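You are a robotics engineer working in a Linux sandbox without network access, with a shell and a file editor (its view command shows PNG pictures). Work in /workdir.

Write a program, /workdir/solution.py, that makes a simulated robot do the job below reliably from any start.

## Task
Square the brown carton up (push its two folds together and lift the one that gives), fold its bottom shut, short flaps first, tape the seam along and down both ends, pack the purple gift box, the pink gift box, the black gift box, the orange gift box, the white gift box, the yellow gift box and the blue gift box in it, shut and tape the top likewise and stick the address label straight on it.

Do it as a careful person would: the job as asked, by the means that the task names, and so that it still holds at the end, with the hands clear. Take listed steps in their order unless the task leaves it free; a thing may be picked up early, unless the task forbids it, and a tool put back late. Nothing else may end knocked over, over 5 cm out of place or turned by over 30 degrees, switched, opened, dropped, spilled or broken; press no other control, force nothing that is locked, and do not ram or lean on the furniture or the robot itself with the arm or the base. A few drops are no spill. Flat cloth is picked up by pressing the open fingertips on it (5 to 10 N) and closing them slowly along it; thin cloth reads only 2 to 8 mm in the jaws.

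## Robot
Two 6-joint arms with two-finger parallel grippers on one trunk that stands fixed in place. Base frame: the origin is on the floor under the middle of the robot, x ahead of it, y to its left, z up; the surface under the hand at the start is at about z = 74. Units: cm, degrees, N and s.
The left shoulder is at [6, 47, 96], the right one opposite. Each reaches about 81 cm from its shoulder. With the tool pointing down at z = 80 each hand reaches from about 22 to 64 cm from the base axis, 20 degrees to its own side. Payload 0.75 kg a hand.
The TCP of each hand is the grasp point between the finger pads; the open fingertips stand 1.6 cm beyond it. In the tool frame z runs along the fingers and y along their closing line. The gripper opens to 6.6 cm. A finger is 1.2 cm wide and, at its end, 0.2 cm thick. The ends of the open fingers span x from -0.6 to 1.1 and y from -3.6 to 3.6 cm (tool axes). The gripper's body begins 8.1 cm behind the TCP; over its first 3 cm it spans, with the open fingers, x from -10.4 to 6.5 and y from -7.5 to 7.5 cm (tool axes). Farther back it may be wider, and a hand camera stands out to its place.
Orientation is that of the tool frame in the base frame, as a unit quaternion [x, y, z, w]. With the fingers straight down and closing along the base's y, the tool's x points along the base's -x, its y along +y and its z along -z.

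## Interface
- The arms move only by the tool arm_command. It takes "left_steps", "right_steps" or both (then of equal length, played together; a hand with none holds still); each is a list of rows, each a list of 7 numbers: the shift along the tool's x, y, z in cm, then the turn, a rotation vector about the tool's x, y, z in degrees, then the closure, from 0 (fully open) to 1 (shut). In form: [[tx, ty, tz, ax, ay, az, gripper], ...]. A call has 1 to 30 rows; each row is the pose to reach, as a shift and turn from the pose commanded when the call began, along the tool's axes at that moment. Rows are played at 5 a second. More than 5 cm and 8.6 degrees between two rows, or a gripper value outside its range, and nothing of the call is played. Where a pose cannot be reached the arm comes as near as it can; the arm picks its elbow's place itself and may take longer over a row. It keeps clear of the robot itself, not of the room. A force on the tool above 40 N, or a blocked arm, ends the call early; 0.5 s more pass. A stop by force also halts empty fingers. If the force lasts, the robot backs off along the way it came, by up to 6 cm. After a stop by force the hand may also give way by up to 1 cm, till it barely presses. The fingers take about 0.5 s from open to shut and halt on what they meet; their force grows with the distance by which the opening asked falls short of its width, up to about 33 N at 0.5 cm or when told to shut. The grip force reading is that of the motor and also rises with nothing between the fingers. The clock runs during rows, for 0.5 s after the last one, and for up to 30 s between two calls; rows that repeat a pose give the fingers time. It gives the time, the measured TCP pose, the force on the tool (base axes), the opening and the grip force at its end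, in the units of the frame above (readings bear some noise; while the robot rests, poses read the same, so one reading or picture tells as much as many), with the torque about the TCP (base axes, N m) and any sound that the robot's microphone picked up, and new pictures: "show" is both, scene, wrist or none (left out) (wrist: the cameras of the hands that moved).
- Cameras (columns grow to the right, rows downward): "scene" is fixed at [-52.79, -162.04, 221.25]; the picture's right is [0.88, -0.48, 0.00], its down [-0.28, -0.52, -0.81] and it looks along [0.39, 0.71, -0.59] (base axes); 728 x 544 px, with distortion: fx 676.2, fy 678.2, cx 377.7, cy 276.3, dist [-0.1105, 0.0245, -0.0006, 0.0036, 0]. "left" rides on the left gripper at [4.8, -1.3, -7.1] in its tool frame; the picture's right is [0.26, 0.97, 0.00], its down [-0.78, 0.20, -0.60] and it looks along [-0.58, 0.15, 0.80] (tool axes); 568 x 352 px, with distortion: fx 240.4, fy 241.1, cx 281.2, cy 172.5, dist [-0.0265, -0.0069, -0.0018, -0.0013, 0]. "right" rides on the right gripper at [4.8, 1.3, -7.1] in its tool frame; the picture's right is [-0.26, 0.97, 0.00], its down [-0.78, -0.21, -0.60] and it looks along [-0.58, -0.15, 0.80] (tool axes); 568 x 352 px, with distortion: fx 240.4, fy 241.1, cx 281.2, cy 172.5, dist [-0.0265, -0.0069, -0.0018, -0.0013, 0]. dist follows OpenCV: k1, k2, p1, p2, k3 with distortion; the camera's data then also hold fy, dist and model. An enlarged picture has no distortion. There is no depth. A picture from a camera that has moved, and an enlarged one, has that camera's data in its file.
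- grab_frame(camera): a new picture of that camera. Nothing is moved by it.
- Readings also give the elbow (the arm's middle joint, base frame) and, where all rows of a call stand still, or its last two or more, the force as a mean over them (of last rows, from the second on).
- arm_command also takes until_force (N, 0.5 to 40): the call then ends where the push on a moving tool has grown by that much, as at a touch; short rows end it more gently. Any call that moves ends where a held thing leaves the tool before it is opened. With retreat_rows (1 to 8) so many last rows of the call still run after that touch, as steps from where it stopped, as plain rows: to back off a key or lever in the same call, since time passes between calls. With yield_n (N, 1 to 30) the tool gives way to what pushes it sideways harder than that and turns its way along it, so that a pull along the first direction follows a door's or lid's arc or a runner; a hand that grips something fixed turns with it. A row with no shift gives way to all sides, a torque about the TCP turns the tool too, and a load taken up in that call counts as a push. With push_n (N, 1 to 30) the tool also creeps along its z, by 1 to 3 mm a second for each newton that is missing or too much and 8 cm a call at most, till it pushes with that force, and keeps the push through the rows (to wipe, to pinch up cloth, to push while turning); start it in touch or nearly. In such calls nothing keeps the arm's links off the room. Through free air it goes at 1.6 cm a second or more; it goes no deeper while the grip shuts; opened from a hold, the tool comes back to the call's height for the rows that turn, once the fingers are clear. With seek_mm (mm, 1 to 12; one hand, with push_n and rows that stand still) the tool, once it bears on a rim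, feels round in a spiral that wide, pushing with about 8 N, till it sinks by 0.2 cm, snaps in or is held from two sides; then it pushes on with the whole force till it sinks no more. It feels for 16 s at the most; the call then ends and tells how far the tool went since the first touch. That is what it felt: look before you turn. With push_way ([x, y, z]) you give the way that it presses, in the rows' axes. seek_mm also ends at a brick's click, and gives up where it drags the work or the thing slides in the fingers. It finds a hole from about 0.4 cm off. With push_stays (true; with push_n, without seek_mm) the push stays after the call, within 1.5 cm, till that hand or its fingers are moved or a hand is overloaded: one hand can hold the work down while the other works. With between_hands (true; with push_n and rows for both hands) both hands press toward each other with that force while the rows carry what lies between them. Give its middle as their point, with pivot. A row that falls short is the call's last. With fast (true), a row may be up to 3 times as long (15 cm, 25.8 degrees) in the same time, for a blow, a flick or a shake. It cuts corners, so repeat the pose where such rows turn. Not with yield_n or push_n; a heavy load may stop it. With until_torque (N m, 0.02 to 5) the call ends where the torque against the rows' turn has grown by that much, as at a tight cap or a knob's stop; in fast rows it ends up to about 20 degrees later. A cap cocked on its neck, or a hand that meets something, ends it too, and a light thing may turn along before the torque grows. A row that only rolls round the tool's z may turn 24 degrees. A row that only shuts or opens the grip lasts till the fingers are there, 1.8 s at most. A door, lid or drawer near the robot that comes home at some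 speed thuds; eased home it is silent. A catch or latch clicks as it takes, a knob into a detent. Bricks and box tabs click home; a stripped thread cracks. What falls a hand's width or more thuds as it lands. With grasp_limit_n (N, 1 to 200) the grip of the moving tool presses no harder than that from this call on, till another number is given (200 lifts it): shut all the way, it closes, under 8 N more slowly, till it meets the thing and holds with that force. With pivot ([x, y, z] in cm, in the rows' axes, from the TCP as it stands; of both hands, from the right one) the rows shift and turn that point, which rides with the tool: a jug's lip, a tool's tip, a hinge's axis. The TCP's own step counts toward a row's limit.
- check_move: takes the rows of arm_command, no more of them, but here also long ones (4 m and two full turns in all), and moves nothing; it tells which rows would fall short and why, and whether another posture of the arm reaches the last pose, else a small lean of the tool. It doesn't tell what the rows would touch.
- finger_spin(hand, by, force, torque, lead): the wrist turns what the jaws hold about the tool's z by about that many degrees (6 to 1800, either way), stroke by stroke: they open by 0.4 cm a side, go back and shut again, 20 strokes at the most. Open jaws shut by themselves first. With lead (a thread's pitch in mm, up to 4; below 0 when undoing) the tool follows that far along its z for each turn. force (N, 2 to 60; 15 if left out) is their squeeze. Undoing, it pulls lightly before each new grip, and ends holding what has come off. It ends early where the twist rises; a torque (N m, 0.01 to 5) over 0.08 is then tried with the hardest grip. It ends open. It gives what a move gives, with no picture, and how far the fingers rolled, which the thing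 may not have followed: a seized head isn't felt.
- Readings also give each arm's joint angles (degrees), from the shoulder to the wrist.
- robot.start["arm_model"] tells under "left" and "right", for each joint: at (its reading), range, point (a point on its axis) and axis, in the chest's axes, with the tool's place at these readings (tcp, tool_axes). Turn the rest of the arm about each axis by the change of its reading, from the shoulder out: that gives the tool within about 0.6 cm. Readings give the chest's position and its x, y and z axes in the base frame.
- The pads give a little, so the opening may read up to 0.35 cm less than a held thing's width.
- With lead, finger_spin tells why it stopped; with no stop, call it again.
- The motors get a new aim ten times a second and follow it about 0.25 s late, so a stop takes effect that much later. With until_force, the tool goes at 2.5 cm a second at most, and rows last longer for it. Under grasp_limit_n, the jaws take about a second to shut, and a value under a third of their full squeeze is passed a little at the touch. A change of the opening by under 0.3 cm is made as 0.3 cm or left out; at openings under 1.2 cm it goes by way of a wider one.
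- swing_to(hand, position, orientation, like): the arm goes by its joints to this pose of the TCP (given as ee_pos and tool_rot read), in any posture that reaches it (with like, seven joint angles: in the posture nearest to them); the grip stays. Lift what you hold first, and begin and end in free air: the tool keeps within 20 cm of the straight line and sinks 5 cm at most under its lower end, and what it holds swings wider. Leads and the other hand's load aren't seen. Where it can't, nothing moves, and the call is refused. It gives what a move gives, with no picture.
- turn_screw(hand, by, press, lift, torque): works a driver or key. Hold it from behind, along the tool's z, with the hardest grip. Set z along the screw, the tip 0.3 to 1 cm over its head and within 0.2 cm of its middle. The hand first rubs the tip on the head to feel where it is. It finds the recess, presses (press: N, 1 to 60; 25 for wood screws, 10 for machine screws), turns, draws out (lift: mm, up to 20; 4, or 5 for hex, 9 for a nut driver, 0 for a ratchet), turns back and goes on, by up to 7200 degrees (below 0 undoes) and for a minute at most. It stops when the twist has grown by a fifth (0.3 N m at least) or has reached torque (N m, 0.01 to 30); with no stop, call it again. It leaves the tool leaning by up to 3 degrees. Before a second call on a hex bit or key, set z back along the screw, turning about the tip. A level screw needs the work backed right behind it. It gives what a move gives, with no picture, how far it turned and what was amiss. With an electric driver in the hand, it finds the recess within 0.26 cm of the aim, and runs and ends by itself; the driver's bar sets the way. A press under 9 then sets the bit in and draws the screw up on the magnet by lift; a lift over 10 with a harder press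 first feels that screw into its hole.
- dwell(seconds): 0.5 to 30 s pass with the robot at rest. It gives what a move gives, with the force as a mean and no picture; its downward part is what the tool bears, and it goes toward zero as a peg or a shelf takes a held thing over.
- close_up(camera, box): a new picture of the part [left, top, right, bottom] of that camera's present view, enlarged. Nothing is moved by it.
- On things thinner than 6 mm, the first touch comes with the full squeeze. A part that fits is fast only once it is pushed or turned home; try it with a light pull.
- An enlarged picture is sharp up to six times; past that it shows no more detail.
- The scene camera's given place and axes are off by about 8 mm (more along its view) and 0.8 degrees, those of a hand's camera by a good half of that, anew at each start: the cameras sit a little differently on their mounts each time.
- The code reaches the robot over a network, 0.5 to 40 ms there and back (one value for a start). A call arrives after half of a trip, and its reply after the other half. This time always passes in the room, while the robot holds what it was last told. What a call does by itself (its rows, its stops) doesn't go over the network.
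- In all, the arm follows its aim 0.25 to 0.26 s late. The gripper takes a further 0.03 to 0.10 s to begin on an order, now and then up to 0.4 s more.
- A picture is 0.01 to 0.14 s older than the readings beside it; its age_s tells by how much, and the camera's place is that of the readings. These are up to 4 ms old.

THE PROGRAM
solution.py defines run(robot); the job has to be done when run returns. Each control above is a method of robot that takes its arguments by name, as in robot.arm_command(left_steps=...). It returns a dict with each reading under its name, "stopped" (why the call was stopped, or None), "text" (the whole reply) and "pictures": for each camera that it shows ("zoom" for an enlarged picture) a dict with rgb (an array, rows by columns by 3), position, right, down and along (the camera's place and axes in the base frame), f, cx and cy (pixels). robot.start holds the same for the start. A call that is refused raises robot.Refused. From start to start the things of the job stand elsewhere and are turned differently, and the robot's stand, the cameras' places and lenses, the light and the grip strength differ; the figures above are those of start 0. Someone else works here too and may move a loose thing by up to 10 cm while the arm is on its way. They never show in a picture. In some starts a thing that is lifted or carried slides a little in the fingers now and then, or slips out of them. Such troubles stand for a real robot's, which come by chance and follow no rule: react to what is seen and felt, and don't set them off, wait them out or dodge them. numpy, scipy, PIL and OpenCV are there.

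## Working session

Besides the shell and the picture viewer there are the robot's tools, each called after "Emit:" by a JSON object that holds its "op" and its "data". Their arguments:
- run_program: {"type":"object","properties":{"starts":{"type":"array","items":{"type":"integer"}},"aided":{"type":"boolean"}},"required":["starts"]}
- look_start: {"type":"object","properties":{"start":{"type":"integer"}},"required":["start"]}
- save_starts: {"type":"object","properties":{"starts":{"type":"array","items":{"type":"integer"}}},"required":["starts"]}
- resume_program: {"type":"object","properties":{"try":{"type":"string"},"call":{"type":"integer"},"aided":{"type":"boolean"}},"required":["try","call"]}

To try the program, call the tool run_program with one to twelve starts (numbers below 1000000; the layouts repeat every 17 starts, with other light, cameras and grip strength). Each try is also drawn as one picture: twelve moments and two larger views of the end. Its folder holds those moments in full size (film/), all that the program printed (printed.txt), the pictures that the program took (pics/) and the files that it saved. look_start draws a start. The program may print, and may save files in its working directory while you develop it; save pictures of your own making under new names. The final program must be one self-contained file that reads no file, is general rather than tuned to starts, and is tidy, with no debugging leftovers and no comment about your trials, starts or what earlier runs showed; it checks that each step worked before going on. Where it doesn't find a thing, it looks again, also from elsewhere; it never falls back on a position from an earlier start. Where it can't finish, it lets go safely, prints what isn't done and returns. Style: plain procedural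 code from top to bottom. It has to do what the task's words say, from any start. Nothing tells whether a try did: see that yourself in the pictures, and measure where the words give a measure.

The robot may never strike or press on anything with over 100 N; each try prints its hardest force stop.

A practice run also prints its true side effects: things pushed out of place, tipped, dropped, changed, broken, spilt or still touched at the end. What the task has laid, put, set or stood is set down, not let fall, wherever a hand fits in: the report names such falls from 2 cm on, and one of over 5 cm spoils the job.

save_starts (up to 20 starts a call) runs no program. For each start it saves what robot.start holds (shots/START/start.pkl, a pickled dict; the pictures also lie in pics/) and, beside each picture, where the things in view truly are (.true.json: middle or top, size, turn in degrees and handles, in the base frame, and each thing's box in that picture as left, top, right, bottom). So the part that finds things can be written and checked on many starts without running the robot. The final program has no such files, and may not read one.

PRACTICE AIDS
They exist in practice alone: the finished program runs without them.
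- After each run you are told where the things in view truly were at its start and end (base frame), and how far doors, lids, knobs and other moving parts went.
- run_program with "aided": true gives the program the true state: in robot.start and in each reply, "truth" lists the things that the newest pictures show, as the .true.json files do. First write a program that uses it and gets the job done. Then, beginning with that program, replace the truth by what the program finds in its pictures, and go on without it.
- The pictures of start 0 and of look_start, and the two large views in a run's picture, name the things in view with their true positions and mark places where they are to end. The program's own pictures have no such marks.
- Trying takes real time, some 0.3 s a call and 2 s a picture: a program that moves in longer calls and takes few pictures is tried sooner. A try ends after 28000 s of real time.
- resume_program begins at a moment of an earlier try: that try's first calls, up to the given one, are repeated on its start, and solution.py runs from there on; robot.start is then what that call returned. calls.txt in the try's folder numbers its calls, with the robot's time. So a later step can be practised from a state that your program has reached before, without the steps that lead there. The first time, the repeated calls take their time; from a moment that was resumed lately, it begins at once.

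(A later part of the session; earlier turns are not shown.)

```bash
cd /workdir; cat src/survey.py; cat src/gifts.py
```

```text
# ---------------------------------------------------------------- looking and finding

GIFTS = ("purple", "pink", "black", "orange", "white", "yellow", "blue")
MODELS = dict({name: gift_solids for name in GIFTS}, carton=flat_solids, gun=lying_gun_solids, feeder=feeder_solids, easel=easel_solids)
PLACES = {}
GREY = vec(-0.18, 0.28)
TINTS = dict(purple=(0.19, 0.86, -0.3), pink=(0.18, 0.42, 0.2), black=(-0.15, 0.27, -1.0), orange=(0.42, -0.55, -0.25),
             white=(-0.19, 0.3, 0.4), yellow=(-0.13, -0.6, 0.2), blue=(-0.4, 0.8, -0.1))
OUTLINES = dict(gun=(5.0, range(-180, 180, 4), 1.0), feeder=(7.4, range(-180, 180, 4), 0.95), carton=(1.1, range(-130, -49, 2), 0.7))
RIG_SPREAD = vec(0.8, 0.8, 1.5, 0.9, 0.9, 0.9, *[0.4, 0.4, 0.6, 2.0, 2.0, 2.2, 0.6, 0.4, 0.3, 0.4, 0.4, 0.7, 0.6, 0.6, 0.6] * 2)
CELL = 0.25
PLAN = np.stack(np.meshgrid(np.arange(16, 84, CELL), np.arange(-66, 60, CELL), [0.0], indexing="ij"), -1)[:, :, 0]


def look(hand):
    return view_of(call("grab_frame", camera=hand)["pictures"][hand], hand)


def zoom(point, radius):
    """An enlarged picture of the scene camera around this point."""
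    whole = dict(STATE["scene"], eye=eye_of(STATE["scene"]))
    size = vec(*whole["rgb"].shape[1::-1])
    half = np.minimum(size / size[1] * radius * scale_at(whole, point), size / 2 - 1)
    middle = np.clip(project(whole, point)[0], half, size - 1 - half)
    box = np.round([middle - half, middle + half]).astype(int).ravel().tolist()
    return view_of(call("close_up", camera="scene", box=box)["pictures"]["zoom"])


def peek(hand, target, bearing=0.0, tilt=15.0, roll=0.0, distance=30.0):
    """Aims the hand's camera at the target, leaning `tilt` toward a bearing counted from the shoulder's, and takes a picture."""
    outward = bearing_of(target - SHOULDER[hand])
    ways = []
    for share, more, further in [(s, m, f) for s, m in ((1, 0), (0.6, 0), (0.6, 15), (0.3, 30), (0, 45)) for f in (0, -5, 6)]:
        along = unit(lean(heading(outward + bearing * SIDE[hand]), tilt * share) + heading(outward) * np.tan(np.radians(more)))
        point = MOUNT[hand][:3, 3] + unit((-0.25, 0, 1)) * (distance + further)
        ways.append([put(point, target, facing(hand, target, along, roll * SIDE[hand]))])
    set_out(hand, ways, reach=8.0, gap=BERTH)
    return look(hand)


def stand_aside(hand, points):
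    """Parks the arm where it hides the fewest of these points from the scene camera."""
    eye, gaps = eye_of(STATE["scene"])[:3, 3], gauge(hand)
    lines = (points - eye) / np.linalg.norm(points - eye, axis=1)[:, None]

    def cost(q):
        balls = arm_balls(hand, q)
        centres = balls[:, :3] - eye
        covered = ((centres ** 2).sum(1) - (lines @ centres.T) ** 2 < balls[:, 3] ** 2).any(1)
        return covered.mean() + sweep(joints(hand), q) / 2000

    parks = [vec(waist, shoulder, pitch - shoulder, 0, 175 - pitch, 0) for waist in (-30, -10, 10, 35)
             for shoulder in (-50, -25, 0) for pitch in (60, 80, 100)]
    travel(hand, min((q for q in parks if gaps(q).min() > BERTH), key=cost, default=joints(hand)))


def landmarks(view):
    """The lines of sight, in the camera's frame, of small features in the picture, and a code for each."""
    grey = cv2.createCLAHE(2.0, (4, 4)).apply(cv2.cvtColor(view["rgb"], cv2.COLOR_RGB2GRAY))
    free = cv2.resize(cv2.erode((view["arms"] > 900).astype(np.uint8), None), grey.shape[::-1], interpolation=cv2.INTER_NEAREST)
    points, codes = cv2.SIFT_create(900, contrastThreshold=0.02, enable_precise_upscale=True).detectAndCompute(grey, free)
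    return rays(dict(view, eye=np.eye(4)), [point.pt for point in points]), np.sqrt(codes / codes.sum(1)[:, None])


def crossings(views, pairs, lines):
    """For pairs of lines of sight: by how many pixels they miss each other, how far out, and where."""
    eyes, focals = (np.array(values)[pairs] for values in zip(*[(view["eye"], min(view["focal"][0], 600)) for view in views]))
    ways, base = np.einsum("nkij,nkj->nki", eyes[..., :3, :3], lines), eyes[:, 1, :3, 3] - eyes[:, 0, :3, 3]
    across = np.cross(ways[:, 0], ways[:, 1])
    sines = np.linalg.norm(across, axis=1) + 1e-9
    ranges = np.einsum("nki,ni->nk", np.cross(base[:, None], ways[:, ::-1]), across) / sines[:, None] ** 2
    gaps = (base * across).sum(1) / sines / (np.linalg.norm(ranges / focals, axis=1) + 1e-9)
    return gaps, ranges, eyes[:, 0, :3, 3] + ranges[:, :1] * ways[:, 0]


def pair_up(views):
    """The features that two views share: the numbers of the views, and the two lines of sight."""
    marks, found = [landmarks(view) for view in views], []
    for i, (lines, codes) in enumerate(marks):
        for j, (other_lines, other_codes) in enumerate(marks[:i] if views[i]["hand"] else []):
            unlike = 1 - codes @ other_codes.T
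            best, least = unlike.argmin(1), np.partition(unlike, 1, axis=1)
            sure = (least[:, 0] < 0.64 * least[:, 1]) & (unlike.argmin(0)[best] == np.arange(len(codes)))
            found += [(i, j, *lines[k], *other_lines[best[k]]) for k in np.flatnonzero(sure)]
    pairs, lines = np.array(found)[:, :2].astype(int), np.array(found)[:, 2:].reshape(-1, 2, 3)
    gaps, ranges, points = crossings(views, pairs, lines)
    keep = (np.abs(gaps) < 40) & (ranges > 8).all(1) & (np.abs(points - (55, -10, 88)) < (50, 100, 35)).all(1)
    return pairs[keep], lines[keep]


def rig(views, errors):
    """Puts these errors of the scene camera, the arms and their cameras into force."""
    mount_cameras()
    MOUNT["scene"] = STATE["scene"]["given"] @ nudge(errors[:6]) @ inv(STATE["scene"]["given"])
    for hand, numbers in zip(HANDS, errors[6:36].reshape(2, 15)):
        STATE[hand]["offsets"], MOUNT[hand] = numbers[:6], MOUNT[hand] @ nudge(numbers[9:])
        SHOULDER[hand] = SHOULDER_PLAN * (1, SIDE[hand], 1) + numbers[6:9]
    for view in views:
        view["eye"] = eye_of(view)


def plan_edges(views, height, others, cells):
    """The edges that the views agree on at this height over the table, on a part of the plan."""
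    points, sums, weights = PLAN[cells] + (TABLE + height) * UP, 0.0, 3.0
    for view in views:
        pixels, seen = sight(view, points.reshape(-1, 3))
        coarse = points[::3, ::3]
        behind = hidden(coarse.reshape(-1, 3), view["eye"][:3, 3], others, skin=-0.3).reshape(coarse.shape[:2])
        seen = seen.reshape(points.shape[:2]) & ~behind.repeat(3, 0).repeat(3, 1)[:len(points), :points.shape[1]]
        offsets = view["eye"][:3, 3] - points
        sharpness = np.minimum(view["focal"][0] * offsets[..., 2] / (offsets ** 2).sum(2), 5).astype(np.float32)
        weight = cv2.erode(seen.astype(np.uint8), np.ones((7, 7))) * sharpness ** 2
        sums = sums + edge_maps(sample(view["tone"], pixels.reshape(points.shape[:2] + (2,))), 1) * weight
        weights = weights + weight
    return sums / weights / 255


def spot(views, model, height, yaws, others, near=(50, 0), reach=70, count=1):
    """The likeliest places of a thing, by the outline of its top faces at about this height; each with its score."""
    rims = [(a, b) for solid in model(0, 0, 0) for a, b in zip(solid.reshape(-1, 3), np.roll(solid, -1, 1).reshape(-1, 3))
            if abs(a[2] - TABLE - height) + abs(b[2] - TABLE - height) < 1.6]
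    marks = np.array([(a + (b - a) * (k + 0.5) / n, b - a) for a, b in rims for n in [int(np.ceil(np.linalg.norm(b - a) / 0.9))] for k in range(n)])
    rim = int(np.linalg.norm(marks[:, 0, :2], axis=1).max() / CELL) + 2
    middle = (np.asarray(near[:2]) - PLAN[0, 0, :2]) / CELL
    cells = tuple(slice(max(0, int(m - reach / CELL) - rim), int(m + reach / CELL) + rim) for m in middle)
    maps = np.pad(plan_edges(views, height, others, cells), ((0, 0), (rim, rim), (rim, rim)))
    rows, columns = PLAN[cells].shape[:2]
    best, headings = np.zeros((rows, columns)), np.zeros((rows, columns))
    for yaw in yaws:
        points, along = (marks @ rot_z(yaw).T).transpose(1, 0, 2)
        scores = sum(maps[sector, i:i + rows, j:j + columns]
                     for sector, (i, j, _) in zip(sectors_of(along[:, 1::-1]), np.round(points / CELL).astype(int) + rim)) / len(marks)
        best, headings = np.maximum(best, scores), np.where(scores > best, yaw, headings)
    best[np.linalg.norm(PLAN[cells][..., :2] - near[:2], axis=2) > reach] = 0
    found = []
    for _ in range(count):
        cell = np.unravel_index(best.argmax(), best.shape)
        found.append((vec(*PLAN[cells][cell][:2], headings[cell]), best[cell]))
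        best[np.linalg.norm(PLAN[cells] - PLAN[cells][cell], axis=2) < 4] = 0
    return found


def seeing(views, place, others=()):
    """The views that show this place best."""
    point = vec(*place[:2], TABLE + 3.9)
    views = [view for view in views if sight(view, point)[1][0] and not hidden(point[None], view["eye"][:3, 3], others)[0]]
    return sorted(views, key=lambda view: -scale_at(view, point) * unit(view["eye"][:3, 3] - point)[2])[:6]


def tints_at(view, points):
    """Redness, blueness and lightness at those of these points that show, and whether each is free of glare."""
    pixels, seen = sight(view, points)
    colours = view["tone"][pixels[seen, 1].round().astype(int), pixels[seen, 0].round().astype(int)] ** 2
    logs = np.log(colours + 4)
    return np.column_stack([logs[:, 0] - logs[:, 1], logs[:, 2] - logs[:, 1], logs.mean(1)]), colours.max(1, initial=0) < 250


def is_brown(tints):
    return (tints[:, 0] > 0.03) & (tints[:, 1] < -0.12)


def gift_tint(views, place, others):
    """The tint of a gift box, set against the table's."""
    T, found, weights = flat_pose(*place), [], []
    skin = [rot_z(90 * k) @ point for k in range(4) for point in ((1.8, 1.8, 3.8), (1.9, 0, 3.8), (2.5, -1.3, 2.4), (2.5, 1.3, 2.4))]
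    for view in views:
        points = apply(T, skin)
        tints, fair = tints_at(view, points[~hidden(points, view["eye"][:3, 3], gift_solids(*place) + list(others))])
        table = tints_at(view, PLAN[30:200:8, 56:-56:8].reshape(-1, 3) + TABLE * UP)[0]
        brown = table[is_brown(table)]
        found.append(tints - (np.median(brown, 0) if len(brown) > 10 else vec(0.2, -0.35, 5.0)))
        weights.append(0.15 + fair)
    return np.average(np.vstack(found), 0, np.concatenate(weights))


def unlikeness(tint, colour):
    """How far a tint is from the colour, which may show paler or deeper."""
    hue, light = np.array(TINTS[colour][:2]) - GREY, TINTS[colour][2]
    depth = np.clip((tint[:2] - GREY) @ hue / (hue @ hue), 0.6, 1.6)
    off = (tint[:2] - GREY - depth * hue) / (0.07 + 0.1 * depth * np.linalg.norm(hue))
    return np.sqrt(off @ off + ((tint[2] - light) / 0.35) ** 2)


def find_gifts(views, names, others, near=(50, 0), reach=70):
    """The places of those of these gift boxes that show."""
    boxes = []
    for rough, score in spot(views, gift_solids, GIFT[2], range(0, 90, 6), others, near, reach, len(names) + 5):
        best = seeing(views, rough, others)
        if best and score > 0.25:
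            place, _, share = fit_edges(best, lambda x: gift_solids(*x), rough, (1, 1, 10), (4, 3, 2), others=others)
            boxes.append((place, score + share, gift_tint(best, place, others)))
    merits = np.array([[score - 0.12 * unlikeness(tint, name) for _, score, tint in boxes] + [0.8] * len(names) for name in names])
    return {names[i]: boxes[k][0] for i, k in zip(*linear_sum_assignment(merits, maximize=True)) if k < len(boxes)}


def find(views, name, others, near=(50, 0), reach=70, yaws=None):
    """The place of the tape gun, the feeder, the flat carton or the easel, or None."""
    height, turns, least = OUTLINES[name]
    found = []
    for rough, score in spot(views, MODELS[name], height, yaws or turns, others, near, reach, 3):
        place, _, share = fit_edges(views, lambda x: MODELS[name](*x), rough, (1, 1, 5), (4, 3, 2), others=others)
        found.append((score + share, place, score))
    merit, place, _ = max(found, key=lambda item: item[0])
    return place if merit > least else None


def find_things(views):
    """Notes the places of the things that show, the large ones first, since they hide the others."""
    rough = search(views, easel_solids, varied(vec(68, -4, 0), 2, range(-24, 25, 4)), 16, 1.5)[0]
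    rough = search(views, easel_solids, varied(rough, 2, range(-3, 4)), 2, 0.5)[0]
    PLACES.clear()
    PLACES["easel"] = fit_edges(views, lambda x: easel_solids(*x), rough, (1, 1, 3))[0]
    for name in ("feeder", "gun", "carton"):
        others = solids_at(PLACES) + stand_solids()
        PLACES.update(find_gifts(views, GIFTS, others) if name == "carton" else {})
        place = find(views, name, others)
        PLACES.update({} if place is None else {name: place})


def solids_at(places):
    return [solid for name, place in places.items() for solid in MODELS[name](*place)]


def calibrate(views):
    """Learns how the arms and the cameras are off from what the views share, finds the things, and fits all of it at once."""
    errors = np.zeros(36)
    rig(views, errors)
    pairs, lines = pair_up(views)

    def misses(numbers):
        rig(views, numbers)
        return crossings(views, pairs, lines)[0]

    def model(numbers):
        rig(views, numbers)
        PLACES.update(zip(list(PLACES), numbers[36:].reshape(-1, 3)))
        return solids_at(PLACES)

    for width in (20, 12, 8, 5, 3, 2, 1.5, 1, 1):
        errors = improve(misses, errors, np.zeros(36), RIG_SPREAD, 2 / (width ** 2 + 1), [width] * 4)[0]
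    rig(views, errors)
    find_things(views)
    places = np.concatenate(list(PLACES.values()))
    return fit_edges(views, model, np.concatenate([errors, places]), np.concatenate([RIG_SPREAD, [3, 3, 5] * len(PLACES)]),
                     (4, 3, 2, 2), others=stand_solids(), ties=lambda: crossings(views, pairs, lines)[0])[2]


def front_edge(views):
    """How far ahead of the robot the table's top begins."""
    rows = PLAN[:90:2, 160:-160:8] + TABLE * UP
    brown = [np.concatenate([is_brown(tints_at(view, row[~hidden(row, view["eye"][:3, 3], stand_solids() + solids_at(PLACES))])[0])
                             for view in views]) for row in rows]
    balance = np.cumsum([0.0] + [0.5 - row.mean() if len(row) else 0.0 for row in brown])
    return rows[0, 0, 0] + 2 * CELL * balance.argmax()


def note(name, place):
    """Notes where a thing is, for the eyes and for the arms."""
    PLACES[name] = place
    ROOM[name], T = MODELS[name](*place), flat_pose(*place[:3])
    if name == "gun":
        ROOM[name] = [block(T, (-15.4, -3, 0), (-2, -0.4, 4.6)), block(T, (9, -6.4, 0), (15.4, -0.5, 5.6))]
        ROOM[name] += [block(T @ pose(ROLL, rot_z(30 * k)), (-5.3, -1.5, 0), (5.3, 1.5, 5.4)) for k in range(6)]
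    if name == "easel":
        ROOM[name].append(block(T, (7, -21, 0), (15, 21, 13)))


def survey():
    """Looks at the table from many sides, finds everything and learns how the arms and cameras are off."""
    ROOM["unseen"] = [block(np.eye(4), (10, -90, 70), (90, 60, TABLE + 8)), block(pose((57, 0, TABLE), rot_y(26)), (0, -38, 0), (20, 28, 32))]
    for hand in HANDS:
        stand_aside(hand, PLAN[28:228:16, 46:-30:16].reshape(-1, 3) + TABLE * UP)
    views = [view_of(call("grab_frame", camera="scene")["pictures"]["scene"])]
    views += [zoom(vec(x, y, TABLE + 2), 23) for x, y in ((42, 35), (42, 0), (50, -38))]
    styles = ((0, 5, 0), (0, 25, -60), (70, 35, 70), (150, 25, 100), (-60, 30, 20), (-70, 30, -100), (0, 25, 0), (100, 35, -70))
    spots = dict(left=((30, 36), (50, 42), (36, 28), (42, 32), (52, 18), (40, 10), (38, 0), (34, 14)),
                 right=((32, -46), (62, -42), (44, -42), (48, -46), (56, -18), (42, -14), (38, -4), (36, -20)))
    for hand in HANDS:
        park = joints(hand)
        views += [peek(hand, vec(*spot_, TABLE + 2), *style) for spot_, style in zip(spots[hand], styles)]
        travel(hand, park)
    for more in ((), ((64, 40), (70, -42), (26, 20), (26, -30)), ((70, 25), (56, -55), (40, 50), (28, -2), (56, 5))):
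        for hand in HANDS:
            park = joints(hand)
            views += [peek(hand, vec(x, y, TABLE + 2), tilt=25) for x, y in more if y * SIDE[hand] > 0]
            travel(hand, park) if more else None
        if calibrate(views) > 0.4 and len(PLACES) == len(MODELS):
            break
    else:
        raise Trouble("could not make out the %s" % (", ".join(name for name in MODELS if name not in PLACES) or "table"))
    del ROOM["unseen"]
    STATE["edge"] = front_edge(views)
    for name, place in PLACES.items():
        note(name, place)
    for hand in HANDS:
        swing(hand, joints(hand))


# ---------------------------------------------------------------- gift boxes

GIFT_SQUEEZE = 12
SLOPES = (0, -15, 15, -30, 30, -42, -52)


def lying_about(but=()):
    """The solids of the things on the table, which may hide something."""
    return solids_at({name: place for name, place in PLACES.items() if name not in but}) + stand_solids()


def look_around(hand, point, reach, style):
    """Further views of a place: by this hand, and by the scene camera with the arms out of its way, as far as they are free."""
    views = [peek(hand, point, *style, distance=33)]
    for arm in HANDS:
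        if reach > 15 and not STATE[arm]["busy"]:
            views.append(peek(arm, point, -style[0], 20, distance=40))
            stand_aside(arm, point + disc(12, 6))
    return views + [zoom(point, reach + 5)]


def find_again(hand, name, views):
    """Finds a thing where it was or near there; failing that it looks from elsewhere. Tells how far it has moved."""
    was, carton = PLACES[name], sum((ROOM.get(part, []) for part in SHELL), [])
    for reach, style in ((2.0, None), (13, None), (13, (0, 10, 0)), (16, (70, 30, 60)), (70, (-70, 30, -60))):
        if style:
            views = views + look_around(hand, vec(*was[:2], TABLE + 2), reach, style)
        if name in GIFTS:
            near = [gift for gift in GIFTS if gift in PLACES and np.hypot(*(PLACES[gift] - was)[:2]) < reach + 3]
            found = find_gifts(views, near, lying_about(but=near) + carton, was, reach)
        else:
            found = {name: find(views, name, lying_about(but=[name]) + carton, was, reach)}
        if found.get(name) is not None:
            for thing, place in found.items():
                note(thing, place)
            return np.hypot(*(PLACES[name] - was)[:2])
    raise Trouble("the %s is not to be found" % title(name))


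def title(name):
    return name + " gift box" if name in GIFTS else dict(gun="tape gun", feeder="label feeder").get(name, name)


def gift_grip(slope, quarter, twist=0.0, side=0.0):
    """The tool's pose on a gift box, in the box's frame; the hand leans by `slope` to the side of its camera."""
    return put((0.25, 0, 0.8), (0, 0, GIFT[2] - 1.2), rot_z(90 * quarter + twist) @ rot_x(side) @ rot_y(180 + slope))


def from_above(T, height):
    return [shifted(T, height * UP), T]


def grasp_ways(name, slope):
    """The ways to a gift box, along the fingers, and up with it."""
    grips = [flat_pose(*PLACES[name]) @ gift_grip(slope, quarter, twist, side) for twist, side in
             ((0, 0), (14, 0), (-14, 0), (0, 10), (0, -10), (14, 10), (-14, -10), (14, -10), (-14, 10)) for quarter in range(4)]
    return [[shifted(T, UP - 6 * T[:3, 2]), shifted(T, 0.5 * UP - 2.5 * T[:3, 2]), T, shifted(T, 7 * UP)] for T in grips]


def held_gift(hand, expected):
    """The pose of the gift box in the tool's frame, as the hand's camera shows it; None if the hand holds none."""
    if not 3.2 < opening(hand) < 5.6:
        return None
    T, view = at(hand), look(hand)
    held = lambda x: pose((x[0], 0, x[1])) @ expected @ pose((0, 0, 0), turn(expected[1, :3], x[2]))
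    numbers, _, share = fit_edges([view], lambda x: [block(T @ held(x), GIFT * (-0.5, -0.5, 0), GIFT * (0.5, 0.5, 1))],
                                  (0, 0, 0), (0.6, 0.5, 6), (20, 12, 7, 4, 3))
    return held(numbers) if share > 0.25 else expected


def take_gift(hand, name, slope):
    """Picks the gift box up, and gives its pose in the tool's frame."""
    for attempt in range(6):
        fingers(hand, 0.0)
        set_out(hand, grasp_ways(name, slope), [name], gap=0.8)
        if find_again(hand, name, [look(hand)]) > 2.0:
            continue
        way = min(grasp_ways(name, slope), key=lambda way: np.linalg.norm(rotvec(goal(hand)[:3, :3].T @ way[0][:3, :3])))
        B = flat_pose(*PLACES[name])
        if move(**{hand: way[:3]}, cm=1.5) and lag(hand)[2] < 0.9:
            fingers(hand, 1.0, 5, grasp_limit_n=GIFT_SQUEEZE)
            if 3.2 < opening(hand) < 5.6:
                quarter = round(np.degrees(np.arctan2(-(inv(B) @ way[2])[0, 1], (inv(B) @ way[2])[1, 1])) / 90)
                K = inv(gift_grip(slope, quarter))
                STATE[hand]["held"] = np.array([(*apply(K, (x, y, z)), 1.2) for x in (-1.5, 1.5) for y in (-1.5, 1.5) for z in (1.1, 2.7)])
                move(**{hand: way[3]})
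                K = held_gift(hand, K)
                if K is not None:
                    del PLACES[name], ROOM[name]
                    return K
        let_go(hand, 0.0)
    raise Trouble("could not pick up the %s" % title(name))


def let_go(hand, closure, rise=8.0):
    fingers(hand, closure)
    STATE[hand].update(held=np.zeros((0, 4)), load=None)
    move(**{hand: shifted(goal(hand), rise * UP)}, cm=2.0)


def ways_down(hand, B):
    return [from_above(shifted(B, UP), 6)]


def setting_ways(hand, K, B, approach):
    """The tool's ways to set a gift box down at B, whichever side comes first; `approach` gives the box's, to 1 cm above."""
    return [[P @ pose((0, 0, 0), rot_z(90 * quarter)) @ inv(K) for P in way] for way in approach(hand, B) for quarter in range(4)]


def set_gift(hand, K, B, approach):
    """Sets the held gift box down at this pose. Tells if it stayed in the hand till then."""
    merit, number, way, q = rate(hand, setting_ways(hand, K, B, approach), reach=8, gap=0.8)
    if merit < -1.2:
        raise Trouble("the %s hand cannot set the gift box down" % hand)
    travel(hand, q)
    seen = held_gift(hand, K)
    if seen is not None:
        way = [T @ K @ inv(seen) for T in way]
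        if move(**{hand: way}, cm=1.5):
            T = shifted(way[-1], -lag(hand).clip(-0.5, 0.5) * (1, 1, 0))
            move(**{hand: shifted(T, -1.35 * UP)}, cm=0.6)
        seen = seen if opening(hand) > 3.2 else None
        let_go(hand, 0.1, 3.5)
        move(**{hand: [T for T in way[::-1] if T[2, 3] > goal(hand)[2, 3]]})
    STATE[hand]["held"] = np.zeros((0, 4))
    return seen is not None


def free_spots(hand, name, busy):
    """Places on the table that are free and handy for this hand, the nearest first."""
    spots = PLAN[::8, ::8].reshape(-1, 3) + TABLE * UP
    room = ruler(blocks_but((name, "table")) + busy)(np.column_stack([spots + 6 * UP, np.full(len(spots), 3.0)])).min(0)
    out = np.linalg.norm((spots - SHOULDER[hand])[:, :2], axis=1)
    good = (room > 4.5) & (spots[:, 0] > STATE["edge"] + 5) & (out > 26) & (out < 56) & (np.abs(spots[:, 1]) < 53)
    cost = np.linalg.norm(spots[:, :2] - PLACES[name][:2], axis=1) + 3 * np.maximum(out - 46, 0) - 3 * np.minimum(room, 7)
    return spots[good][np.argsort(cost[good])]


def move_aside(name, busy):
    """Puts a gift box on a free and handy place, off these blocks."""
    hand = HANDS[int(PLACES[name][1] < -0.8)]
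    fingers(hand, 0.0)
    slope = max(SLOPES, key=lambda slope: min(rate(hand, grasp_ways(name, slope), [name], gap=0.8)[0], 0.6) - abs(slope) / 500)
    places = [vec(*spot_[:2], bearing_of(spot_ - SHOULDER[hand])) for spot_ in free_spots(hand, name, busy)[:30]]
    merit, number = rate(hand, [from_above(flat_pose(*place) @ gift_grip(slope, quarter), 7) for place in places for quarter in range(4)], [name])[:2]
    if merit < 0:
        raise Trouble("there is no room for the %s" % title(name))
    set_gift(hand, take_gift(hand, name, slope), flat_pose(*places[number // 4]), ways_down)
    note(name, places[number // 4])
    find_again(hand, name, [look(hand)])
```

```bash
cd /workdir; cat src/flaps.py src/tape.py
```

```text
# ---------------------------------------------------------------- flaps

def on_flap(flap, angles, radii, along=0.0, side=1):
    """Places for a fingertip beside a flap at these angles: outside it (side 1) or inside (-1), `along` the carton's x or y."""
    H = carton_now() @ hinge_of(flap, angle_of("shear"))[0]
    along *= np.cross(FLAPS[flap], UP).sum()
    return [apply(H, rot_x(-angle) @ (along, -0.5 * side, radius)) for angle, radius in np.broadcast(angles, radii)]


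def inward(flap):
    return carton_now()[:3, :3] @ FLAPS[flap]


def short_way(flap, rolls, last, along=0.0):
    """A shut hand folds a short flap, and on into the carton; on the way it turns from the first roll to the second."""
    angles, way = np.linspace(min(angle_of(flap), 0) - 20, last, 20), []
    for angle, place in zip(angles, on_flap(flap, angles, np.interp(angles, (20, 80), (7.0, 6.0)), along)):
        axes = tool_axes(-UP, rot_z(np.interp(angle, (35, 100), rolls)) @ inward(flap))
        way.append(put(TIP, place, turn(np.cross(inward(flap), UP), np.interp(angle, (0, 90, 165), (30, 20, -12))) @ axes))
    return [shifted(way[0], 2 * UP - 2 * inward(flap))] + way


def back_out(way, flap):
    """The way back from a folded short flap."""
    return way[11:][::-1] + [shifted(way[11], 7 * UP - 2 * inward(flap))]


def crease_short_flaps():
    """Folds both short flaps so far in that they stay shut."""
    for attempt in range(3):
        for hand in HANDS:
            fingers(hand, 1.0)
        ways = {hand: [short_way(hand + "hand", rolls, 170) for rolls in ((0, -58), (-180, -122))] for hand in HANDS}
        left, right = set_out_both(ways, SHELL)
        move(left[1:], right[1:], cm=1.0)
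        call("dwell", seconds=6)
        move(back_out(left, "lefthand"), back_out(right, "righthand"))
        expect(lefthand=92, righthand=92, shear=0)
        inspect(lefthand=(0, 110), righthand=(0, 110))
        if min(angle_of("lefthand"), angle_of("righthand")) > 84:
            return
    raise Trouble("the short flaps would not stay down")


def long_ways(flap, last=110):
    """A shut hand folds a long flap from outside, and ends bearing on it."""
    angles = np.linspace(min(angle_of(flap), 0) - 20, last, 16)
    ways = [[put(TIP, place, tool_axes(lean(rot_z(slant) @ inward(flap), slope), flip * np.cross(inward(flap), UP)))
             for place in on_flap(flap, angles, 6.0, -2.5)] for slope, slant in ((36, 0), (44, 0), (44, 15), (44, 30), (52, 30)) for flip in (1, -1)]
    return [[shifted(way[0], 2 * UP - inward(flap))] + way for way in ways]


def holding_ways(first, along):
    """The open left hand brings the far flap down with one finger; the other one lands on the near flap."""
    ways = []
    for slope, slant, flip in [(slope, slant, flip) for slope in (48, 56) for slant in (38, 50) for flip in (1, -1)]:
        way_in = rot_z(slant) @ inward("far")
        across = np.cross(way_in, UP)
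        way = [put(TIP, place + 3.45 * across, tool_axes(lean(way_in, slope), flip * across))
               for place in on_flap("far", np.linspace(first, 95, 8), 6.6, along)]
        ways.append([shifted(way[0], 3 * UP - 2 * way_in)] + way + [shifted(way[-1], -1.6 * UP)])
    return ways


def hold_both():
    """While the right hand keeps the near flap down, the left one takes over both long flaps."""
    tip, outward = apply(goal("right"), TIP), -inward("near")
    flatter = put(TIP, (*tip[:2], carton_now()[2, 3] + HALF[2] - 0.7), turn(np.cross(UP, outward), 18) @ goal("right")[:3, :3])
    move(shifted(goal("left"), 10 * UP - 5 * inward("far")), flatter)
    expect(near=90, far=45)
    fingers("left", 0.0)
    move(left=set_out("left", holding_ways(25, 8.5) + holding_ways(25, 7.0), SHELL, gap=0.5)[1:], cm=1.0)
    expect(far=90)
    STATE["left"]["busy"] = True
    move(right=shifted(goal("right"), 10 * UP + 8 * outward))


def fold_long_flaps():
    """Folds both long flaps at once, so that the light carton stays where it is."""
    left, right = set_out_both(dict(left=long_ways("far"), right=long_ways("near")), SHELL, gap=0.8)
    move(left[1:], right[1:], cm=1.0)
    hold_both()


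def fold_top_flaps():
    """Creases the right short flap; the left one lies on the gift boxes and is held till the near long flap keeps it down."""
    for hand in HANDS:
        fingers(hand, 1.0)
    ways = dict(left=[short_way("lefthand", (roll, roll), 96, 4.0) for roll in (45, -135, 20, -160)],
                right=[short_way("righthand", (roll, roll), 170, 3.0) for roll in (58, -58, 122, -122)])
    left, right = set_out_both(ways, ("walls", "lefthand", "righthand"), gap=0.8)
    move(left[1:], right[1:], cm=1.0)
    call("dwell", seconds=10)
    move(right=back_out(right, "righthand"))
    clamp = put(TIP, apply(left[-1], TIP), turn(inward("lefthand") + 0.5 * inward("near"), -16) @ left[-1][:3, :3])
    move(left=[clamp, shifted(clamp, -2.4 * UP)], cm=0.7)
    expect(lefthand=98, righthand=96)
    move(right=set_out("right", long_ways("near"), SHELL, gap=0.8)[1:], cm=1.0)
    expect(near=90)
    move(left=shifted(clamp, 12 * UP - 4 * inward("lefthand")))
    move(left=set_out("left", long_ways("far"), SHELL, gap=0.8)[1:], cm=1.0)
    hold_both()


# ---------------------------------------------------------------- taping

GRIP, NOSE, GUN_WEIGHT = vec(-7.5, -1.72, 0.0), vec(15.3, 0.0, -2.9), 4.5
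TOP = HALF[2] + BOARD
GUN = {}


def gun_in_tool(droop, x=0.25, z=1.4, roll=0.0, pitch=0.0):
    """The tape gun in the tool's frame: at a droop of 90 degrees it hangs along the fingers."""
    return pose((x, 0, z), rot_y(droop + 180) @ from_rotvec((roll, 0, pitch))) @ pose(-GRIP)


def gun_grip(place, raised, K):
    """The tool's pose on the tape gun that lay at this place and is raised about its nose."""
    return flat_pose(*place, TABLE + 2.9) @ pose(NOSE, rot_y(raised)) @ pose(-NOSE) @ inv(K)


def carry_gun(numbers):
    K = gun_in_tool(*numbers)
    balls = np.array([(x, -1.72, 0, 2.2) for x in (-14, -11, -4)] + [(*ROLLER, 2.8), (10.5, -3.5, 0, 2.8)]
                     + [(*(ROLL + 3 * heading(60 * k)), 3.0) for k in range(6)])
    GUN["seat"] = numbers
    STATE["right"].update(held=np.column_stack([apply(K, balls[:, :3]), balls[:, 3]]), load=(apply(K, (2, 0, 0)), 0.6 * GUN_WEIGHT * UP))


def held_gun(droops):
    """Notes how the tape gun sits in the right hand. Tells if it is there."""
    if not 1.6 < opening("right") < 3.4:
        return False
    STATE["right"]["held"] = np.zeros((0, 4))
    T = at("right")
    views = [look("right"), look("left"), zoom(apply(T @ gun_in_tool(droops[0]), ROLL), 22)]
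    fits = [fit_edges(views, lambda x: gun_solids(T @ gun_in_tool(*x)), (droop, 0.25, 1.0, 0, 0), (10, 1, 1, 2, 3), (24, 16, 10, 6, 4, 3, 2),
                      others=blocks_but(["gun"])) for droop in droops]
    numbers, errors, share = max(fits, key=lambda fit: fit[2])
    print("gun", numbers.round(1), round(share, 2))
    carry_gun(numbers)
    return share > 0.3


def lifting_way(droop):
    """The way down to the tape gun's handle, up with it, and over to where it will hang straight down."""
    T = gun_grip(PLACES["gun"], 0, gun_in_tool(droop))
    high = vec(*T[:2, 3], TABLE + 27) + 8 * heading(PLACES["gun"][2])
    return from_above(T, 8) + [pose(high, T[:3, :3]), pose(high, gun_grip(PLACES["gun"], 90, gun_in_tool(139))[:3, :3])]


def take_gun():
    """Takes the tape gun by its handle, and lets it swing round in the fingers till it hangs as it is needed."""
    for attempt in range(4):
        fingers("right", 0.0)
        droops = (20, 10, 0, 35)
        merit, number, way, q = rate("right", [lifting_way(droop) for droop in droops], ["gun"], reach=25, gap=0.8)
        if merit < -0.3:
            raise Trouble("the tape gun is out of reach")
        travel("right", q)
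        if find_again("right", "gun", [look("right"), zoom(vec(*PLACES["gun"][:2], TABLE), 20)]) > 2.0:
            continue
        way = lifting_way(droops[number])
        move(right=[shifted(way[1], 3 * UP), way[1]], cm=1.5)
        fingers("right", 1.0, 5, grasp_limit_n=200)
        if 1.6 < opening("right") < 3.4:
            move(right=way[2:], cm=2.0)
            fingers("right", 1.0, 8, grasp_limit_n=10)
            fingers("right", 1.0, 6, grasp_limit_n=200)
            if held_gun((140, 132, 148, 122)):
                del ROOM["gun"], PLACES["gun"]
                return
        let_go("right", 0.0)
    raise Trouble("could not pick up the tape gun")


def put_gun_back():
    """Stands the tape gun on its nose and lays it down, letting it swing back in the fingers."""
    if held_gun(GUN["seat"][:1]):
        seat, lying = GUN["seat"], lambda droop: vec(droop, *GUN["seat"][1:3], 0, 0)
        ways = [[gun_grip(GUN["home"], raised * t, gun_in_tool(*(t * seat + (1 - t) * lying(droop)))) for t in np.linspace(1, 0, 8)]
                for raised in (70, 60) for droop in (20, 5, 35)]
        STATE["right"]["held"] = np.zeros((0, 4))
        way, q = choose("right", [[shifted(way[0], 5 * UP)] + way for way in ways], gap=0.8)
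        carry_gun(seat)
        travel("right", q)
        move(right=way[1], cm=1.5)
        STATE["right"]["load"] = None
        move(right=way[2:], cm=1.5)
    let_go("right", 0.0)
    note("gun", GUN["home"])
    find_again("right", "gun", [look("right"), zoom(vec(*GUN["home"][:2], TABLE), 22)])


def rolling(x, z, slope, y=0.0):
    """The tool's pose that has the roller's axis at this place of the carton, z counted from its top, with the handle ahead."""
    axes = np.column_stack([rot_y(-slope) @ -X, rot_y(-slope) @ UP, Y])
    return carton_now() @ put(ROLLER, (x, y, TOP + z), axes) @ inv(gun_in_tool(*GUN["seat"]))


def roll(*places):
    move(right=[rolling(*place) for place in places], cm=0.7, degrees=4)


def backing_ways():
    """The open left hand stands against the left end wall."""
    ways = []
    for slope, flip in [(slope, flip) for slope in (35, 25, 45) for flip in (1, -1)]:
        T = carton_now() @ put(TIP, (-HALF[0] - 0.4, 0, TOP - 3), tool_axes(lean(X, slope), flip * Y))
        ways.append([shifted(T, -4 * inward("lefthand")), T])
    return ways


def roller_lag():
    return carton_now()[:3, :3].T @ lag("right", apply(gun_in_tool(*GUN["seat"]), ROLLER))


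def sits_well():
    """Looks how the tape gun sits in the fingers now, and tells if it can be worked so."""
    droop = GUN["seat"][0]
    return held_gun((droop, droop + 12, droop - 12)) and 128 < GUN["seat"][0] < 160


def tape_left_end():
    set_out("right", [[rolling(-17.5, -1, 88), rolling(-9.3, -4.8, 88), rolling(-9, 0, 78), rolling(12, 0, 78)]], (*SHELL, "left"))
    if not sits_well():
        return False
    roll((-16, -4.8, 88), (-14, -4.8, 88), (-9.3, -4.8, 88), (-9.3, -0.5, 88), (-12.5, 1, 86), (-12.5, 3, 82))
    return sits_well()


def tape_top(first, last):
    """Sets the roller on the seam and runs it along in short runs. Tells if it was felt to bear on the top all the way."""
    landing, depth = np.clip(first, -9.5, 9.5), -0.6
    roll((landing, 3, 78), (landing, depth, 78, -0.6))
    for x in (first, *np.arange(first + 3, last, 5), last):
        if roller_lag()[2] < 0.5 or abs(roller_lag()[0]) > 2.5:
            move(right=shifted(goal("right"), 5 * UP))
            return False
        depth = np.clip(depth + roller_lag()[2] - 1.7, -1.8, 0.4)
        roll((x - roller_lag()[0], depth, 78, -0.6))
    return True


def tape_right_end():
    move(left=set_out("left", backing_ways(), SHELL)[1], cm=1.0)
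    set_out("right", [[rolling(16.5, -0.7, 25)]], gap=1.0)
    if sits_well():
        roll((15, -0.7, 25), (10, -0.7, 25), (10, -5.5, 25), (16, -5.5, 25))
    move(shifted(goal("left"), -4 * inward("lefthand")), [rolling(20, -5, 35), rolling(25, -3, 70)], cm=1.5)


def tape_seam():
    """Runs the tape up the left end, along the seam and down the right end. The left hand lets go once the tape holds the flaps."""
    for attempt in range(4):
        take_gun()
        if tape_left_end():
            glance("left")
            if tape_top(-11.3, -9):
                break
        put_gun_back()
    else:
        raise Trouble("could not set the tape on the seam")
    move(left=shifted(goal("left"), 5 * UP - 12 * inward("far")))
    STATE["left"]["busy"] = False
    if tape_top(-9, 11.5):
        roll((12, 4, 78))
        glance("left")
        tape_right_end()
    put_gun_back()


def tape_shows(view, spot_, along):
    """How much more orange the seam is at this spot than the board beside it."""
    C, tints = carton_now(), []
    for across in ((-1.5, -0.8, 0.8, 1.5), (-5.5, -4.5, 4.5, 5.5)):
        points = apply(C, [spot_ + y * Y + step * along for y in across for step in (-0.5, 0.5)])
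        tints.append(tints_at(view, points[~hidden(points, view["eye"][:3, 3], [block(C, -HALF, HALF)])])[0])
    return (np.median(tints[0], 0) - np.median(tints[1], 0)) @ (1, -0.5, 0) if min(map(len, tints)) > 3 else 0.0


def is_taped():
    """Looks whether the tape lies all along the seam and down both ends."""
    spots = [(vec(x, 0, TOP + 0.1), X) for x in np.linspace(-10.5, 10.5, 8)]
    spots += [(vec(x, 0, TOP - z), UP) for x in (-HALF[0] - 0.3, HALF[0] + 0.3) for z in (1.3, 3.6)]
    views = inspect()
    for hand, x, bearing, tilt in (("left", -12, 0, 50), ("right", 12, -60, 45), ("left", 0, 70, 35), ("right", 0, 50, 40), ("right", 12, -80, 55)):
        shows = [max(tape_shows(view, *item) for view in views) for item in spots]
        print("tape", np.round(shows, 2))
        if min(shows) > 0.12:
            return True
        views.append(peek(hand, apply(carton_now(), (x, 0, 3)), bearing, tilt, distance=27))
    return all(max(tape_shows(view, *item) for view in views) > 0.12 for item in spots)


def tape_shut():
    """Tapes the seam that the left hand holds shut, and again while any of the tape is missing."""
    for attempt in range(3):
        tape_seam()
        if is_taped():
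            return
        for hand in HANDS:
            fingers(hand, 1.0)
        fold_long_flaps()
    raise Trouble("the tape would not stick all along")
```

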